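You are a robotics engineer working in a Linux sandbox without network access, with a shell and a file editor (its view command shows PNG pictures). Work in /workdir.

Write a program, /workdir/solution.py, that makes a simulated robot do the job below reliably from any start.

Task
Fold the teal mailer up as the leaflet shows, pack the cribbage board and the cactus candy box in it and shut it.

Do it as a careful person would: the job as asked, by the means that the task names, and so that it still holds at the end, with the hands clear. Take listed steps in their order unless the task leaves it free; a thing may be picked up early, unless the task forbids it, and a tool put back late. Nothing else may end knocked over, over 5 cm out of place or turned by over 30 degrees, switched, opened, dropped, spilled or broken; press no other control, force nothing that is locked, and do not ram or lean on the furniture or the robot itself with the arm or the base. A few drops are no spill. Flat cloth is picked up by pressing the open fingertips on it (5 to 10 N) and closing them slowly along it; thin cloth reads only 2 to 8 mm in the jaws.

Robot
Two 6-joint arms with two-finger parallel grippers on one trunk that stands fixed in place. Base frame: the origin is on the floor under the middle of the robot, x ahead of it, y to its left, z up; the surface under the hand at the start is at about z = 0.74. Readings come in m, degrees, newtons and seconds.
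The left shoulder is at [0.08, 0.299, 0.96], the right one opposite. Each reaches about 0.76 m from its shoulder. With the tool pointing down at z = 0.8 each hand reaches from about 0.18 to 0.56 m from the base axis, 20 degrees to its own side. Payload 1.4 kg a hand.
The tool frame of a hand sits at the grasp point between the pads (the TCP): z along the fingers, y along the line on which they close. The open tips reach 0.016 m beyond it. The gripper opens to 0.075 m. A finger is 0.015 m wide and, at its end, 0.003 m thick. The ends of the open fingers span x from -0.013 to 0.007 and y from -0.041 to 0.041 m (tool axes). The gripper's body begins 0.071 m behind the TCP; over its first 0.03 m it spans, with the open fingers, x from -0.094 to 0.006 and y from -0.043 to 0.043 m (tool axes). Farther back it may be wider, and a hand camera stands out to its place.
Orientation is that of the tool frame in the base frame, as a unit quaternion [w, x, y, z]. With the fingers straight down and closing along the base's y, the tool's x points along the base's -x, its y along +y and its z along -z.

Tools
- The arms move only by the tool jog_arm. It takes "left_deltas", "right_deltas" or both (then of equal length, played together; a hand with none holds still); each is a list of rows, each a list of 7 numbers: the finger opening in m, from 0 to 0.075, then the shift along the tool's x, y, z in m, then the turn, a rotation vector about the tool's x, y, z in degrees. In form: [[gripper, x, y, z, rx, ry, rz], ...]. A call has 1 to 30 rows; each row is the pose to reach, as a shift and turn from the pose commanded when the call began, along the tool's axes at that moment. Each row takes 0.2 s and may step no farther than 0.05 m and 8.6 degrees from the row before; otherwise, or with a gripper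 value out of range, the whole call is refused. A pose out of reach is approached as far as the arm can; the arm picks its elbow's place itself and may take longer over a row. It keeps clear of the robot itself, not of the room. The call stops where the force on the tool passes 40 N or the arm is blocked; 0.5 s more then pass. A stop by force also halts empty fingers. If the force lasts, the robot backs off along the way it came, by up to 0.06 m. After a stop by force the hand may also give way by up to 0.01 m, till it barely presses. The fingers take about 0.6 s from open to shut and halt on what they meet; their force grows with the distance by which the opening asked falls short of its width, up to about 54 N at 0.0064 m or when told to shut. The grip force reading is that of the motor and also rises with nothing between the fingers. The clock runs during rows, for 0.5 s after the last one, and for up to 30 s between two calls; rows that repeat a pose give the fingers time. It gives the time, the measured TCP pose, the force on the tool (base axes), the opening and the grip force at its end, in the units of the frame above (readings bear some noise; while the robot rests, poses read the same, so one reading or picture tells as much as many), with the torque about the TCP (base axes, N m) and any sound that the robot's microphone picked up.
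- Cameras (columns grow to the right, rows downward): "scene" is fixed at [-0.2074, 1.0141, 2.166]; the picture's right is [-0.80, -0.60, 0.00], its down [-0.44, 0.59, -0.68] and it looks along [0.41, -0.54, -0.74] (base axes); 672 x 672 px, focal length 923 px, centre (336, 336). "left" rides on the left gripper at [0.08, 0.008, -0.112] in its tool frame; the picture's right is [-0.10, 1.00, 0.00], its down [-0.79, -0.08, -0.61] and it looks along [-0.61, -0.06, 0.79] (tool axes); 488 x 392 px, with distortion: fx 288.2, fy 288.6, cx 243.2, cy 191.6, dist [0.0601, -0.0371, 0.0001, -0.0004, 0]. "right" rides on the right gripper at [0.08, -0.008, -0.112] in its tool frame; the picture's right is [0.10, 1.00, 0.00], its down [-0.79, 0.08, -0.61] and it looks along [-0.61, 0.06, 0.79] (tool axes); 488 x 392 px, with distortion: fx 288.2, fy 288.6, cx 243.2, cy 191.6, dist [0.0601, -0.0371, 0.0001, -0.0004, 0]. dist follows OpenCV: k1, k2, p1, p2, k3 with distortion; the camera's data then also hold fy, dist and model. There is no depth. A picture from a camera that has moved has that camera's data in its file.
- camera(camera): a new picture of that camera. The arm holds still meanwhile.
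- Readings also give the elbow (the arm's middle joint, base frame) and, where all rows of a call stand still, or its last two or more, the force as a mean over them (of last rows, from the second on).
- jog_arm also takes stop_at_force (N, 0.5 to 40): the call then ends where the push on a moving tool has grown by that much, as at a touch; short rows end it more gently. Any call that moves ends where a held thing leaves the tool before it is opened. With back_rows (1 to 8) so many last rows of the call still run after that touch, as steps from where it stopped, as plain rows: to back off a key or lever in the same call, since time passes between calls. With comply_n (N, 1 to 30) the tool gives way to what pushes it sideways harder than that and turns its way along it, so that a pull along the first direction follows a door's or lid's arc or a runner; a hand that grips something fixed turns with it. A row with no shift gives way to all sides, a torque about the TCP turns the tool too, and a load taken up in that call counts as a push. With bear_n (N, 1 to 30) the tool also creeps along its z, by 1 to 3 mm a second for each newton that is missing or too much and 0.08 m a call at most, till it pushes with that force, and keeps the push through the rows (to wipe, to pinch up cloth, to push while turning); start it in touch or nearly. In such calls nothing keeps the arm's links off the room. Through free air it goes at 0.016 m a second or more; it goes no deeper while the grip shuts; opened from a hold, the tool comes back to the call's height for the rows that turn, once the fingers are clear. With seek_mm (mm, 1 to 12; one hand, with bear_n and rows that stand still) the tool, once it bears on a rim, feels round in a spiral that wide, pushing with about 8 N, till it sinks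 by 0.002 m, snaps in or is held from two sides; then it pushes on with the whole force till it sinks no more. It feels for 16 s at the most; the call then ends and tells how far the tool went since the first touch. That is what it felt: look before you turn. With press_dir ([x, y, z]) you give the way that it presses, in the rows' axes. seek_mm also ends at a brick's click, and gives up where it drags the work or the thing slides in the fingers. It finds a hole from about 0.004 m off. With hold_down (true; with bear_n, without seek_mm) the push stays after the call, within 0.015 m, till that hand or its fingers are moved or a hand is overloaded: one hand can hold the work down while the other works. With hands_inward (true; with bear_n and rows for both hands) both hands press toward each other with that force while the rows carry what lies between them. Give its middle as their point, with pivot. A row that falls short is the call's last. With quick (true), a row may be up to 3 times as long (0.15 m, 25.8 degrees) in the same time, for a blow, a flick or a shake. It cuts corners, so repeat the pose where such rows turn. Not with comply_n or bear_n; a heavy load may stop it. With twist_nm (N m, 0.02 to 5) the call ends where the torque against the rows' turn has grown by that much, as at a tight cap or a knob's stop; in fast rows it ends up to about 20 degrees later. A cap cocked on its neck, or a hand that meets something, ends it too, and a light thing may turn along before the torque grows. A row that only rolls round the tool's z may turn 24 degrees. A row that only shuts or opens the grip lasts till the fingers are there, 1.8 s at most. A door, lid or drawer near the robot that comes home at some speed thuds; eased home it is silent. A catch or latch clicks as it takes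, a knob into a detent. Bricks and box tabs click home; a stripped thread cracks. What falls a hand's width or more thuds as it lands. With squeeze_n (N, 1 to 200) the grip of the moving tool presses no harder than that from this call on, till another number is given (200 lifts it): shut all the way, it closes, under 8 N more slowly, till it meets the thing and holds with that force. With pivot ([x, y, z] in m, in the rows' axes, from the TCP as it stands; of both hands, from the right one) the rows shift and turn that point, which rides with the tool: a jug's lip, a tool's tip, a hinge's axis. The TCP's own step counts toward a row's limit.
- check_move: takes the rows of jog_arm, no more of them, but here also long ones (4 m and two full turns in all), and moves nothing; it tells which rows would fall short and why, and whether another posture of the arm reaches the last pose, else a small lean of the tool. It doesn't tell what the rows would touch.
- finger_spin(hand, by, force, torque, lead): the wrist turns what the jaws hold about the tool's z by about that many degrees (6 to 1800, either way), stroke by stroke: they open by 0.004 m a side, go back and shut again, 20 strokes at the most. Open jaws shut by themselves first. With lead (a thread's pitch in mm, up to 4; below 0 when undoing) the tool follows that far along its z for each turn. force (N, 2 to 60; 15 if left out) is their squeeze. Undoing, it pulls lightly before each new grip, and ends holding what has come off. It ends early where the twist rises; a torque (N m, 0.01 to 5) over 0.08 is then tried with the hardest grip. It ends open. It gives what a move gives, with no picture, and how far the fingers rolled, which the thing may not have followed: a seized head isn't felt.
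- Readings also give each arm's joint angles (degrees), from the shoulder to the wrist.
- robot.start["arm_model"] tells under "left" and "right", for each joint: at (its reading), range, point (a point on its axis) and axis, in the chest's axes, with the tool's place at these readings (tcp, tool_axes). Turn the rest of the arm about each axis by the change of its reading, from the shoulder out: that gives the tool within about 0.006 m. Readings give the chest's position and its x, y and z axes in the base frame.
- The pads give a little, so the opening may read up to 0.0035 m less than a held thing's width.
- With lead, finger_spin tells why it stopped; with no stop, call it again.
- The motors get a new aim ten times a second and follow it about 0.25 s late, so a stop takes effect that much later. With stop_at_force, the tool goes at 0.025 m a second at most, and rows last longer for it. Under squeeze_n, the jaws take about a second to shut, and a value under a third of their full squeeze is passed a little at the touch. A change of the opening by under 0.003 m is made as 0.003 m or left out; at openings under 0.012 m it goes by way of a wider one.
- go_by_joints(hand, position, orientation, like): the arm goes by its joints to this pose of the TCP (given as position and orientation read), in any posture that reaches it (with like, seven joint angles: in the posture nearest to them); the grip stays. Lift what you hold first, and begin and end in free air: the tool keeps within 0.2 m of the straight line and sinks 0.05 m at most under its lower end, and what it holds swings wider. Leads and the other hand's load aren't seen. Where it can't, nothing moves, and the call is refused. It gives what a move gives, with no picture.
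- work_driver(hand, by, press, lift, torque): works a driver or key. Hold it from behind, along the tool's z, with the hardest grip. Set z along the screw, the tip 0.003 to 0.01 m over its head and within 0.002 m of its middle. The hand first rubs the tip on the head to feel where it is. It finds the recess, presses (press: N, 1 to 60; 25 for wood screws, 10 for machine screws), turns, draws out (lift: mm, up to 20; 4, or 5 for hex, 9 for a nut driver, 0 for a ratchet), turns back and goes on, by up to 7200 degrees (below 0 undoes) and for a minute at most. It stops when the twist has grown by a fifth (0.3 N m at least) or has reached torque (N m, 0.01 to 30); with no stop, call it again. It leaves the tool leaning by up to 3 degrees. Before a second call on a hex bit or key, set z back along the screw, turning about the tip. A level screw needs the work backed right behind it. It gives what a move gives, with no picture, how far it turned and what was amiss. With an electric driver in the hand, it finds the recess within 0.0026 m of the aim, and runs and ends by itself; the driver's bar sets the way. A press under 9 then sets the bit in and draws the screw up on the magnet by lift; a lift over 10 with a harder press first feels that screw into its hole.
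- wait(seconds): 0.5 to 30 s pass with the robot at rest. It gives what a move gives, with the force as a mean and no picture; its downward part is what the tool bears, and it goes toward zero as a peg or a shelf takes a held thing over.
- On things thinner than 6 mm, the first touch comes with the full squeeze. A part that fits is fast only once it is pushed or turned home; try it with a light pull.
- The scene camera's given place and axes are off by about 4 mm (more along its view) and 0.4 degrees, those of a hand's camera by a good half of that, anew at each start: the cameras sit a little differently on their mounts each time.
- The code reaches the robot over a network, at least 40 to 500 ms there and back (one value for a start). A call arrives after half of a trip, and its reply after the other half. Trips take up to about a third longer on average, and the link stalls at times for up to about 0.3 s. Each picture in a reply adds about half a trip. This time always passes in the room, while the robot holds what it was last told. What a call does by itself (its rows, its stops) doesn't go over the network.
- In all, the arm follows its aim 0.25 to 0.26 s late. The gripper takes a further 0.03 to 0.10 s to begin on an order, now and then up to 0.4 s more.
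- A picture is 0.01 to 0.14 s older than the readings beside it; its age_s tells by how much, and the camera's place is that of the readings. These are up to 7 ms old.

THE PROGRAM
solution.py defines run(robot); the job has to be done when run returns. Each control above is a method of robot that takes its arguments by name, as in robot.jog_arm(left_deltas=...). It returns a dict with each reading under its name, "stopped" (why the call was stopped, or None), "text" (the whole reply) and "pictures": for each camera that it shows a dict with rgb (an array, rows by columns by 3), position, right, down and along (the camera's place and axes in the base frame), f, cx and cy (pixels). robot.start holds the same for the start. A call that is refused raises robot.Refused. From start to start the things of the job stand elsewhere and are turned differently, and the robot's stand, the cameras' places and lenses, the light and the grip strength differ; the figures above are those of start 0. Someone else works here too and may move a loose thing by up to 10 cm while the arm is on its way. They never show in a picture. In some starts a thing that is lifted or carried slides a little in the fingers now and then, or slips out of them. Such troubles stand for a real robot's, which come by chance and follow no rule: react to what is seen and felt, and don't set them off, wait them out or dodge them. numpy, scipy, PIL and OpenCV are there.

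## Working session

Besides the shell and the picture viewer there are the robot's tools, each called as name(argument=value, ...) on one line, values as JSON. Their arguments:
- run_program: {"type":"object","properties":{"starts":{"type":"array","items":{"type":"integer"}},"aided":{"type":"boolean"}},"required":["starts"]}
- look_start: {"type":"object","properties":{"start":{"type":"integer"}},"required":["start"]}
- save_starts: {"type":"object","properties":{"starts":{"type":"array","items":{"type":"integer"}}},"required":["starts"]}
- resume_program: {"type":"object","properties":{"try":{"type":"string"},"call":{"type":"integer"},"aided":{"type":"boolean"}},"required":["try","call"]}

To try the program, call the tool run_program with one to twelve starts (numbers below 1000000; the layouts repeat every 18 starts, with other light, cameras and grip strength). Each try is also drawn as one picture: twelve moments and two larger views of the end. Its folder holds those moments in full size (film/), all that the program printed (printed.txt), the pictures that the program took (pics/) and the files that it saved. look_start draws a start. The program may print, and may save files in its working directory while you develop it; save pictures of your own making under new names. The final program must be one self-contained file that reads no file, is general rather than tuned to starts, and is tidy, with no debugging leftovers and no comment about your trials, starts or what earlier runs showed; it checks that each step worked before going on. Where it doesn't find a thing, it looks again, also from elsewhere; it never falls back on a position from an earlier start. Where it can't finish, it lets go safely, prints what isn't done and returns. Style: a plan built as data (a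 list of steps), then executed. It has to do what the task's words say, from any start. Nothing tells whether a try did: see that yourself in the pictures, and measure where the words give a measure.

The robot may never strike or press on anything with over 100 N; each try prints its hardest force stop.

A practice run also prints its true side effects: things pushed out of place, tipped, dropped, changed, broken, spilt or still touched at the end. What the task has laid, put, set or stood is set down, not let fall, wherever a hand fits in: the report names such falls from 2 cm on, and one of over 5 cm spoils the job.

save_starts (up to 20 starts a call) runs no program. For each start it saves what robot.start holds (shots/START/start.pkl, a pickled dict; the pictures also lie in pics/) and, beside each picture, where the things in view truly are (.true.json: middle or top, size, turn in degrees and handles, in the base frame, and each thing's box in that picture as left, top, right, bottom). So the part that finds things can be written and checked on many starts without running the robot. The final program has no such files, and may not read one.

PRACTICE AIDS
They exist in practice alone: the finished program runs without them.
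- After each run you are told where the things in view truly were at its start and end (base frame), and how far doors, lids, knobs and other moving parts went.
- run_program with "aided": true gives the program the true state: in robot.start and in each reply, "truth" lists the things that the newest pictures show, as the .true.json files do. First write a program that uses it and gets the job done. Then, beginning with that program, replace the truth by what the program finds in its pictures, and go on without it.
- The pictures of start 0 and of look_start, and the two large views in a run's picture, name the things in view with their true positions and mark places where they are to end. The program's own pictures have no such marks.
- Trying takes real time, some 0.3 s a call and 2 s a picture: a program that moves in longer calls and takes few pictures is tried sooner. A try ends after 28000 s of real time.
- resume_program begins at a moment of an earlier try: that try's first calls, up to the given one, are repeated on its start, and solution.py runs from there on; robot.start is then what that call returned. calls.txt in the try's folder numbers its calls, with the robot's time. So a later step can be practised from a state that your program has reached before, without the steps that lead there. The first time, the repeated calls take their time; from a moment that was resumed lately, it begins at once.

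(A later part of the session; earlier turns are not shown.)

```bash
cd /workdir && cat dev/est.py dev/bot3.py
```

```text
import numpy as np, cv2
from scipy.ndimage import map_coordinates
from kin import *
from vis0 import campose, project
from card import PAN, frames, inside, TH
from tips import find_tip
H=('left','right'); TIP=T(None,[0,0,.016]); rad=np.radians
NAMES=list(PAN); HINGES=NAMES[1:]
ANC=np.zeros((len(NAMES),len(HINGES)),bool)
for _i,_n in enumerate(NAMES):
    while _n!='base': ANC[_i,HINGES.index(_n)]=True; _n=PAN[_n]['parent']
def se3(v): return T(rv(v[3:]),v[:3])
def dlog(A,B):
    D=inv(A)@B; return np.r_[D[:3,3],logR(D[:3,:3])]
def cut_edges(step=.004):
    out=[]
    def run(i,a,b,test=True):
        a=np.array(a);b=np.array(b); L=np.linalg.norm(b-a); t=(b-a)/L; nn=np.array([t[1],-t[0]]); N=max(1,round(L/step))
        for j in range(N):
            q=a+t*L*(j+.5)/N; n=NAMES[i]
            if test:
                if any(inside(o['poly'],q+nn*.0012) for o in PAN.values()): continue
                if n=='fw' and abs(q[0])<.012: continue
                if n[1:]=='iw' and abs(q[1])<.011: continue
            out.append([i,*q,*nn])
    for i,n in enumerate(NAMES):
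        poly=PAN[n]['poly']
        for a,b in zip(poly,np.roll(poly,-1,0)): run(i,a,b)
    for s in(1,-1):
        c=np.array([(79.2,-11),(79.2,11),(84,11),(84,-11)])[::s]*[s,1]/1000
        for a,b in zip(c,np.roll(c,-1,0)): run(0,a,b,False)
    arc=[(.01*np.cos(a),-.1146+.01*np.sin(a)) for a in rad(np.linspace(160,20,7))]
    for a,b in zip(arc,arc[1:]): run(1,a,b,False)
    o=np.array(out); return o[:,0].astype(int),o[:,1:3],o[:,3:5]
E_OWN,E_P,E_N=cut_edges()
TIP_PIX={'left':((166,162),(322,149)),'right':((166,149),(322,162))}
def rays(d,uv):
    K=np.array([[d['f'],0,d['cx']],[0,d.get('fy',d['f']),d['cy']],[0,0,1]])
    q=cv2.undistortPoints(np.array(uv,float).reshape(-1,1,2),K,np.array(d.get('dist',np.zeros(5)),float)).reshape(-1,2)
    return np.c_[q,np.ones(len(q))]
class World:
    BOX=slice(48,54); ANG=slice(54,70); SC=slice(70,76)
    LOC=np.r_[[.001]*3,rad([.2]*3)]
    def __init__(s,arms):
        s.arm=arms; s.x=np.zeros(76)
        a=np.r_[rad([1.5,2,2,3,3,3]),[.003]*3,rad([.4,.4,1]),[.012]*3,rad([.3,.7,.3]),s.LOC]
        s.P=np.diag(np.r_[a,a,.005,.005,.002,rad([.1,.1,1]),rad([.2]*16),[.003,.003,.006],rad([.3]*3)]**2)
        s.qlast={h:None for h in H}; s.shift={h:[] for h in H}
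    def sl(s,h): k=24*H.index(h); return slice(k,k+24)
    def tip(s,h,q,x=None):
        c=(s.x if x is None else x)[s.sl(h)]; a=s.arm[h]
        F=a.fk(q+c[:6]); F[:3,3]-=a.pt[0]; F=se3(c[12:18])@F; F[:3,3]+=a.pt[0]
        return F@se3(c[6:12]+c[18:])@TIP
    def ik(s,h,G,q):
        a=s.arm[h]
        for i in range(3): q,e=a.ik(a.fk(q)@inv(s.tip(h,q))@G,q)
        return q,e
    def box(s,x=None):
        b=(s.x if x is None else x)[s.BOX]; return T(rv([0,0,b[5]])@rv([b[3],b[4],0]),b[:3])
    def angles(s,x=None): return dict(zip(HINGES,np.degrees((s.x if x is None else x)[s.ANG])))
    def reset(s,i,val,sd):
        s.P[i,:]=0; s.P[:,i]=0; s.P[i,i]=sd**2; s.x[i]=val
    def set_angle(s,n,a,sd): s.reset(54+HINGES.index(n),rad(a),rad(sd))
    def loosen(s,mm,deg,tilt=0):
        for i,v in((48,mm/1e3),(49,mm/1e3),(53,rad(deg))): s.P[i,i]+=v*v
    def moved(s,h,q):
        if s.qlast[h] is not None:
            r=.98*np.exp(-np.linalg.norm(q-s.qlast[h])/rad(60)); k=s.sl(h).start; i=slice(k+18,k+24)
            s.x[i]*=r; s.P[i,:]*=r; s.P[:,i]*=r; s.P[i,i]+=np.diag(s.LOC**2*(1-r*r))
        s.qlast[h]=q
    def see_tips(s,h,d,mount):
        uv=[find_tip(d['rgb'],g,0) for g in TIP_PIX[h]]
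        if any(u is None for u in uv): return
        r=rays(d,uv)@mount[:3,:3].T; r/=r[:,2:]; k=.0775/np.linalg.norm(r[0]-r[1])
        s.shift[h].append(np.array([.0063,.0007,.0126-.016])-(mount[:3,3]+k*r.mean(0)))
    def mount(s,h,m):
        m=m.copy()
        if s.shift[h]: m[:3,3]+=np.median(s.shift[h],0)
        return m
    def camera(s,c,q,m,x):
        return m@se3(x[s.SC]) if c=='scene' else s.tip(c,q,x)@m
    def camera_jac(s,c,q,m,x):
        C=s.camera(c,q,m,x); J=np.zeros((6,len(x))); sl=s.SC if c=='scene' else s.sl(c)
        for i in range(sl.start,sl.stop):
            y=x.copy(); y[i]+=1e-5; D=inv(C)@s.camera(c,q,m,y); J[:,i]=np.r_[D[:3,3],D[2,1],D[0,2],D[1,0]]/1e-5
        return C,J
    def edges(s,d,C,Jc,x):
        B=s.box(x); Fd=frames(s.angles(x)); F=np.array([B@Fd[n] for n in NAMES])
        cam=np.einsum('kji,kj->ki',F[:,:3,:3],C[:3,3]-F[:,:3,3])
        R=F[E_OWN,:3,:3]; z=np.where(cam[E_OWN,2]>TH/2,TH,0)
        P=np.einsum('kij,kj->ki',R,np.c_[E_P,z])+F[E_OWN,:3,3]; N=np.einsum('kij,kj->ki',R[:,:,:2],E_N); Tg=np.cross(R[:,:,2],N)
        view=P-C[:3,3]; ok=(view@C[:3,2]>.03)&(np.abs((view*R[:,:,2]).sum(1))>.2*np.linalg.norm(view,axis=1))
        for k,n in enumerate(NAMES):
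            L=(P+N*.0003-F[k,:3,3])@F[k,:3,:3]
            for zz in(0,TH):
                t=(zz-cam[k,2])/(L[:,2]-cam[k,2]+1e-12); hit=cam[k,:2]+t[:,None]*(L[:,:2]-cam[k,:2])
                ok&=~((t>0)&((1-t)*np.linalg.norm(view,axis=1)>.002)&(E_OWN!=k)&inside(PAN[n]['poly'],hit,.001))
        uv=project(d,C,P); G=np.stack([(project(d,C,P+v)-uv)/1e-5 for v in np.eye(3)*1e-5],-1)
        tg=np.einsum('kij,kj->ki',G,Tg); n=np.c_[tg[:,1],-tg[:,0]]; n/=np.linalg.norm(n,axis=1)[:,None]+1e-12
        g=np.einsum('ki,kij->kj',n,G); sg=np.sign((g*N).sum(1))[:,None]; n*=sg; g*=sg
        J=-np.c_[g@C[:3,:3],np.cross(view,g)@C[:3,:3]]@Jc
        J[:,48:51]=g; m=np.cross(P-B[:3,3],g); J[:,51:53]=m@rv([0,0,x[53]])[:,:2]; J[:,53]=m[:,2]
        for j,nm in enumerate(HINGES):
            f=F[j+1]; ax=f[:3,:3]@PAN[nm]['ax']; pv=f[:3,:3]@PAN[nm]['piv']+f[:3,3]
            J[:,54+j]=ANC[E_OWN,j]*(np.cross(P-pv,g)@ax)
        h,w=d['rgb'].shape[:2]; ok&=(uv>3).all(1)&(uv[:,0]<w-3)&(uv[:,1]<h-3)
        return uv,n,J,ok
    def fit(s,c,d,q,m,draw=None):
        f=d['rgb'].astype(np.float32); te=np.maximum((f[...,1]+f[...,2])/2-f[...,0],0); rel=te/(f.max(2)+10)
        x=s.x.copy(); Pi=np.linalg.inv(s.P); Lp=np.linalg.cholesky(s.P); rng=np.random.default_rng(0); none=dict(n=0,of=0,rms=0,chi=0,ok=False)
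        for cap in(45,25,10,4,2.5,2):
            C,Jc=s.camera_jac(c,q,m,x); uv,n,J,ok=s.edges(d,C,Jc,x); uv,n,J=uv[ok],n[ok],J[ok]
            if len(uv)<10: return none
            Jw=J@Lp; sd=np.linalg.norm(Jw,axis=1)
            if cap>10 and 3*sd.max()<cap/2: continue
            rg=np.clip(3.5*sd,2,cap); R=np.ceil(rg.max())+1
            t=np.arange(-R-3,R+3.1,.5); S=uv[:,None]+n[:,None]*t[None,:,None]-.5
            smp=lambda im:map_coordinates(im,[S[...,1],S[...,0]],order=1,cval=np.nan)
            g=smp(te); r=smp(rel); t=t[6:-6]
            sc=np.nan_to_num((g[:,4:-8]-g[:,8:-4])/(np.maximum(g[:,:-12],g[:,2:-10])+10))*(r[:,1:-11]>.2)
            pk=np.zeros_like(sc,bool); pk[:,1:-1]=(sc[:,1:-1]>=sc[:,:-2])&(sc[:,1:-1]>sc[:,2:])
            cand=pk&(sc>.22)&(np.abs(t)<=rg[:,None]+.5)
            j=np.argsort(-sc*cand,1)[:,:3]; i=np.arange(len(j))[:,None]; have=cand[i,j]
            j=np.clip(j,1,len(t)-2); a,b,e=sc[i,j-1],sc[i,j],sc[i,j+1]
            off=np.where(have,t[j]+.5*np.clip(.5*(a-e)/np.minimum(a-2*b+e,-1e-6),-1,1)+.3,1e3)
            if have[:,0].sum()<10: return none
            dx=np.zeros(len(x)); tol=max(cap/15,.8)
            if cap>=10: dx=s.x-x+Lp@consensus(Jw,off-(J@(s.x-x))[:,None],tol,rng)
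            for k in(2,1.4,1):
                res=off-(J@dx)[:,None]; pick=np.abs(res).argmin(1); res=res[i[:,0],pick]; W=1/(1+(res/(k*tol))**2)**2/max(1,tol)**2*(np.abs(res)<20)
                A=Pi+J.T@(J*W[:,None]); dx=np.linalg.solve(A,J.T@(W*off[i[:,0],pick])+Pi@(s.x-x))
            x=x+dx
        inl=np.abs(res)<1
        info=dict(n=int(inl.sum()),of=len(uv),rms=float(np.sqrt(np.median(res[inl]**2))) if inl.any() else 0,chi=float((x-s.x)@Pi@(x-s.x)))
        info['ok']=info['n']>=max(20,.25*len(uv))
        if draw is not None:
            im=cv2.resize(d['rgb'],None,fx=2,fy=2,interpolation=cv2.INTER_CUBIC)
            for p,k in zip(uv,inl): cv2.circle(im,(int(p[0]*2),int(p[1]*2)),1,(255,255,0) if k else (255,0,0),-1)
            cv2.imwrite(draw,im[:,:,::-1])
        if info['ok']: s.x=x; s.P=np.linalg.inv(A); s.P=(s.P+s.P.T)/2
        return info
def consensus(J,off,tol,rng,N=300):
    """the unit-normal unknowns that put most edge points on one of their candidate offsets"""
    U,S,V=np.linalg.svd(J,full_matrices=False); k=int(np.clip((S>2*tol).sum(),1,16)); B=U[:,:k]*S[:k]
    z=np.zeros((N,k)); P=np.tile(np.eye(k),(N,1,1)); idx=np.nonzero(off[:,0]<500)[0]; a=np.arange(N)
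    for step in range(2*k+8):
        i=rng.choice(idx,N); Pb=np.einsum('nij,nj->ni',P,B[i]); var=(Pb*B[i]).sum(1)+tol**2
        r=off[i]-(z*B[i]).sum(1)[:,None]; j=(r**2/var[:,None]/2-rng.gumbel(size=r.shape)).argmin(1); r=r[a,j]
        K=Pb/var[:,None]*(r*r<9*var)[:,None]; z+=K*r[:,None]; P-=K[:,:,None]*Pb[:,None,:]
    res=np.abs(off[idx][None]-(z@B[idx].T)[:,:,None]).min(2)
    return V[:k].T@z[(np.exp(-(res/tol)**2/2).sum(1)-.7*(z*z).sum(1)).argmax()]
from lib import *
from est import *
from card import truthM, short
import warnings, os, glob; warnings.simplefilter('ignore')
KJ=np.array([80,80,80,10,10,10.]); DB=np.radians([.2,.6,.6,.5,.5,.4])
def fmt(v,k=1): return '['+' '.join(f'{a:.{k}f}' for a in v)+']'
class Abort(Exception): pass
class Bot3(Bot):
    def __init__(s,robot):
        super().__init__(robot); s.w=World(s.arm); w=s.w
        M=truthM(robot.start['truth']); w.x[48:51]=M[:3,3]; w.x[53]=np.arctan2(M[1,0],M[0,0]); s.M0=M
        s.qd={h:s.qr(h) for h in H}; s.des={h:s.tip(h) for h in H}; s.dirn={h:np.zeros(6) for h in H}; s.F={h:np.zeros(3) for h in H}
        s.at={h:np.zeros(3) for h in H}; s.ang={}; s.bias={h:np.zeros(6) for h in H}; s.npic=0; s.seen={}
        for h in H: w.see_tips(h,robot.start['pictures'][h],inv(s.pose(h)@TIP)@campose(robot.start['pictures'][h]))
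    def ckpt(s,name):
        d={k:v for k,v in s.__dict__.items() if k not in('r','log','last')}; d['last']={k:v for k,v in s.last.items() if k!='pictures'}
        os.makedirs('/workdir/ck',exist_ok=True); pickle.dump(d,open(f"/workdir/ck/{name}.pkl",'wb')); print('ckpt',name,'t',s.last['time'])
    @classmethod
    def load(c,robot,name):
        s=c.__new__(c); s.__dict__.update(pickle.load(open(f"/workdir/ck/{name}.pkl",'rb'))); s.r=robot; s.log=[]; s.__dict__.setdefault('bias',{h:np.zeros(6) for h in H})
        s.M0=s.M; s.shown={}; print('resume',name,s.last['time'],robot.start.get('time')); return s
    @property
    def M(s): return s.w.box()
    def qr(s,h): return s.arm[h].ik(s.pose(h),s.q(h))[0]
    def tip(s,h): return s.w.tip(h,s.qr(h))
    def P(s,p,z,x,off=(0,0,0)): return s.M@T(tool(z,x),np.array(p,float)/1000)@T(None,-np.array(off,float)/1000)
    def note(s,tr):
        for t in tr:
            if 'now' in t: s.ang[short(t['name'])]=t['now']
            s.seen[t['name']]=t
    def look(s,h,cheat=True,quiet=False):
        d=s.cam(h); s.note(s.truth.values()); s.truth={}; w=s.w
        if cheat:
            for n,a in s.ang.items():
                if abs(a)>.7 or abs(w.angles()[n])>.7: w.set_angle(n,a,1)
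        s.npic+=1; s.log[-1]['ang']=dict(s.ang); s.log[-1]['w']=(w.x.copy(),w.P.copy())
        if h=='scene': return w.fit(h,d,None,campose(d),draw=f'fit{s.npic:03d}.png')
        m=inv(s.pose(h)@TIP)@campose(d); q=s.qr(h)
        if s.last[h+'_finger_gap']>.0745 and len(w.shift[h])<4: w.see_tips(h,d,m)
        w.moved(h,q); A=inv(s.M)@s.tip(h); i=w.fit(h,d,q,w.mount(h,m),draw=f'fit{s.npic:03d}.png'); B=inv(s.M)@s.tip(h)
        if not quiet or not i['ok']: print(f"  look{s.npic} {h[0]} {i['n']}/{i['of']} chi{i['chi']:.0f}",fmt((B-A)[:3,3]*1000),'' if i['ok'] else 'BAD')
        for k in H: s.des[k]=w.tip(k,s.qd[k])
        return i
    def go(s,left=None,right=None,gl=None,gr=None,Fl=None,Fr=None,v=.03,w=6,hold=1,ff=1.,free=True,Tl=None,Tr=None,**kw):
        way={h:([p] if isinstance(p,np.ndarray) else list(p)) for h,p in (('left',left),('right',right)) if p is not None}
        Fn={}
        for h,F in(('left',Fl),('right',Fr)):
            if F is not None: way.setdefault(h,[s.des[h]]); Fn[h]=np.array(F,float).reshape(-1,3)@s.M[:3,:3].T
        if not way: r=s.move(gl=gl,gr=gr,hold=hold,**kw); s.note(r.get('truth',[])); return r
        n=max(len(p) for p in way.values()); Fw={}
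        for h in way:
            way[h]=[s.des[h]]+way[h]+[way[h][-1]]*(n-len(way[h])); f=list(Fn.get(h,[s.F[h]])); Fw[h]=[s.F[h]]+f+[f[-1]]*(n-len(f))
        rows={h:[] for h in way}; g=dict(left=gl,right=gr); gw={h:[s.grip[h]]+list(g[h])+[g[h][-1]]*n for h in way if np.ndim(g[h])}; gr_={h:[] for h in gw}
        s.__dict__.setdefault('Tq',{h:np.zeros(3) for h in H}); T0=dict(s.Tq)
        for h,t in(('left',Tl),('right',Tr)):
            if t is not None: s.Tq[h]=s.M[:3,:3]@np.array(t,float)
        for i in range(n):
            k=max(1,int(np.ceil(max(max(d[0]/v,d[1]/w,np.linalg.norm(Fw[h][i+1]-Fw[h][i])/2.5) for h in way for d in [dist(way[h][i],way[h][i+1])])-1e-6)))
            for h in way: rows[h]+=[(interp(way[h][i],way[h][i+1],(j+1)/k),Fw[h][i]+(Fw[h][i+1]-Fw[h][i])*(j+1)/k) for j in range(k)]
            for h in gw: gr_[h]+=[gw[h][i]+(gw[h][i+1]-gw[h][i])*(j+1)/k for j in range(k)]
        out={}; g.update(gr_); gl,gr=g['left'],g['right']
        for h in way:
            q=s.qd[h]; o=[]; bad=0
            for j,(G,F) in enumerate(rows[h]):
                qn,e=s.w.ik(h,G,q); dq=qn-q; q=qn; bad=max(bad,e)
                s.dirn[h]=np.clip(s.dirn[h]+dq/np.radians(.15),-1,1)
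                Mq,J,_=s.arm[h].fk(q,True); Jt=J[:3]+np.cross(J[3:].T,Mq[:3,:3]@(s.at[h]+[0,0,.016])).T
                o.append(s.arm[h].fk(q+s.bias[h]+ff*DB*s.dirn[h]+(Jt.T@F+J[3:].T@(T0[h]+(s.Tq[h]-T0[h])*min(1,(j+1)/3)))/KJ))
            if bad>1e-3: print('   IK fails',h,round(bad,3),np.degrees(q).round())
            if bad>5e-3: raise Abort
            s.qd[h]=q; s.des[h]=G; s.F[h]=F; out[h]=o
        if s.__dict__.get('chk',1):
            import plan
            Mi=inv(s.M); worst={}; N=len(rows[h])
            for j in range(N-1,-1,-3):
                st={h:rows[h][j] if h in rows else (s.des[h],s.F[h]) for h in H}
                c=plan.check(s.M,s.ang,{h:(Mi@st[h][0],1000*(s.grip[h] if g[h] is None else g[h][j] if h in gw else g[h]),Mi[:3,:3]@st[h][1]) for h in H},{h:s.qd[h] for h in H})
                for n,v in c.items(): worst[n]=min(worst.get(n,v),v)
            wn=' '.join(f'{n}={v:.0f}({t})' for n,(v,t) in worst.items() if n[1:] in('joint','shelf','arm','ands','stand') and v<(5 if n[1:]=='joint' else 12))
            if wn and wn!=s.__dict__.get('wn'): print('   warn',wn)
            s.wn=wn
            if min(worst['lshelf'][0],worst['rshelf'][0])<8 or worst['hands'][0]<0: raise Abort
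        r=s.move(**out,gl=gl,gr=gr,v=.048,w=8.4,hold=hold,**kw); s.note(r.get('truth',[]))
        if s.log[-1]['kind']=='stop':
            if not kw: s.show('STOP'); raise Abort
            for h in way: s.qd[h]=s.qr(h); s.des[h]=s.tip(h); s.F[h]=np.zeros(3)
        else:
            for h in way:
                if not s.F[h].any() and free: s.bias[h]=np.clip(s.bias[h]+s.qd[h]-s.qr(h),-rad(3),rad(3))
        return r
    def show(s,tag,hs=H,off=(0,0,0)):
        Mi=inv(s.M); o=tag; off=np.r_[np.array(off)/1000,1]
        for h in hs:
            p=(Mi@s.tip(h)@off)[:3]*1000; d=(Mi@s.des[h]@off)[:3]*1000
            o+=f" |{h[0]}{fmt(p)} e{fmt(p-d)} F{fmt(Mi[:3,:3]@s.last[h+'_wrist_force'],0)}"
            if s.grip[h]>0 or s.last[h+'_finger_gap']>.001: o+=f" g{s.last[h+'_finger_gap']*1000:.1f}/{s.last[h+'_finger_force']:.0f}"
        T_={short(t['name']):t for t in s.last.get('truth',[])}
        m=T_.get('tm')
        if m:
            d=(inv(s.M0)@[*m['centre'],1])[:3]*1000; y=(m['yaw']-np.degrees(np.arctan2(s.M0[1,0],s.M0[0,0]))+270)%360-180 if 0 else (m['yaw']-np.degrees(np.arctan2(s.M0[1,0],s.M0[0,0]))+180)%360-180
            if np.abs(d[:2]).max()>3.9 or abs(y)>1.6 or m['tilt']: o+=f" |M{fmt(d,0)} {y:.0f} t{m['tilt']}"
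        old=s.__dict__.setdefault('shown',{}); ch={n:t['now'] for n,t in sorted(T_.items()) if 'now' in t and abs(t['now']-old.get(n,0))>1.6}; old.update(ch)
        o+=' '+' '.join(f"{n}={v:.0f}" for n,v in ch.items())
        print(o)
def ori(az,lx=0,ly=0): return rv(rad([-ly,lx,0]))@tool((0,0,-1),(np.cos(rad(az)),np.sin(rad(az)),0))
def pose(p,o,off=(0,0,0)): return T(ori(*o),np.array(p,float)/1000)@T(None,-np.array(off,float)/1000)
def boxpose(x,y,yaw): return T(Rz(yaw),(x,y,.74))
def at(ang,n,x,y,z=0): return (frames(ang)[n]@[x/1000,y/1000,z/1000,1])[:3]*1000
def Q(s,p,o,off=(0,0,0)): return s.M@pose(p,o,off)
Bot3.Q=Q
def where(s):
    M=s.M; t=s.seen.get('teal mailer',{}); print('  box est',fmt(M[:3,3]*1000),round(np.degrees(np.arctan2(M[1,0],M[0,0])),1),'true',t.get('centre'),t.get('yaw'))
Bot3.where=where
def cheat_box(s):
    t=s.seen['teal mailer']; w=s.w
    for i,v,sd in((48,t['centre'][0],.002),(49,t['centre'][1],.002),(53,rad(t['yaw']),rad(1))): w.reset(i,v,sd)
Bot3.cheat_box=cheat_box
def drag2(b,Mt,N=6,mu=.6,r=.135):
    M0=b.M; th=np.degrees(logR(Mt[:3,:3]@M0[:3,:3].T)[2]); u=M0[:3,:3]@[-r,0,0]
    loc={h:inv(M0)@np.r_[M0[:3,3]+s*u+[0,0,.003],1] for h,s in zip(H,(1,-1))}
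    R={'left':ori(170),'right':ori(190)}
    G=lambda M,h,dz=0:T(R[h],(M@loc[h])[:3]+[0,0,dz])
    b.go(**{h:G(M0,h,.05) for h in H},gl=0,gr=0); b.look('left',quiet=True); b.look('right',quiet=True)
    b.go(**{h:G(M0,h,.004) for h in H}); b.go(**{h:G(M0,h) for h in H},Fl=(0,0,-N),Fr=(0,0,-N),v=.005)
    loc={h:inv(M0)@np.r_[b.tip(h)[:2,3],.743,1] for h in H}
    for it in range(2):
        p={h:b.tip(h)[:3,3] for h in H}; a=loc['left']-loc['right']; c=p['left']-p['right']
        yaw=np.degrees(np.arctan2(c[1],c[0])-np.arctan2(a[1],a[0])); mid=(p['left']+p['right'])/2-Rz(yaw)@(loc['left']+loc['right'])[:3]/2
        M1=boxpose(mid[0],mid[1],yaw); d=dist(M1,Mt); print('  drag',fmt(mid*1000),round(yaw,1))
        if it: break
        n=max(1,int(d[1]/8)); Ms=[interp(M1,Mt,k/n) for k in range(n+1)]
        F={h:[] for h in H}
        for h in H:
            for A,B in zip(Ms,Ms[1:]):
                v=((B-A)@loc[h])[:3]; v[2]=0; v=v/max(np.linalg.norm(v),.003)*mu*N+[0,0,-N]; F[h].append(b.M[:3,:3].T@v)
        b.go(**{h:[G(M,h) for M in Ms] for h in H},Fl=[F['left'][0]]+F['left'],Fr=[F['right'][0]]+F['right'],v=.015); b.show('drag')
    cur={h:T(R[h],b.tip(h)[:3,3]) for h in H}
    b.go(**cur,Fl=(0,0,-N),Fr=(0,0,-N),hold=0); b.go(**{h:T(None,(0,0,.05))@cur[h] for h in H},Fl=(0,0,0),Fr=(0,0,0))
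    w=b.w; w.x[48:50]=mid[:2]; w.x[53]=rad(yaw); w.loosen(15,8); b.look('left'); b.look('right'); b.where()
def corner(o,d,gap=0,soft=.15):
    """finger-end corner that leads along d (box frame), in tool mm"""
    v=ori(*o).T@np.array(d,float); v/=np.linalg.norm(v)
    return np.array([7*np.clip(v[0]/soft,-1,1),(gap/2+3)*np.clip(v[1]/soft,-1,1),0])

def guarded(f):
    def run(robot):
        try: f(robot)
        except Abort: print('ABORT')
    return run
def home(h,z=.86): s=1 if h=='left' else -1; return T(ori(180),(.33,s*.33,z))
def travel(s,gl=None,gr=None,**goal):
    """joint-space path to each hand's goal"""
    way={}; Q1={}
    for h,G in goal.items():
        q,e=s.w.ik(h,G,s.arm[h].ik(G@inv(TIP))[0])
        if e>5e-3: print('   no IK',h,round(e,3),np.degrees(q).round()); raise Abort
        Q1[h]=q
    n=int(max(np.degrees(np.abs(Q1[h]-s.qd[h])).max() for h in goal)/15)+1
    for h in goal: way[h]=[s.w.tip(h,s.qd[h]+(Q1[h]-s.qd[h])*(i+1)/n) for i in range(n)]
    return s.go(**way,gl=gl,gr=gr,v=.04,w=8)
Bot3.travel=travel
```

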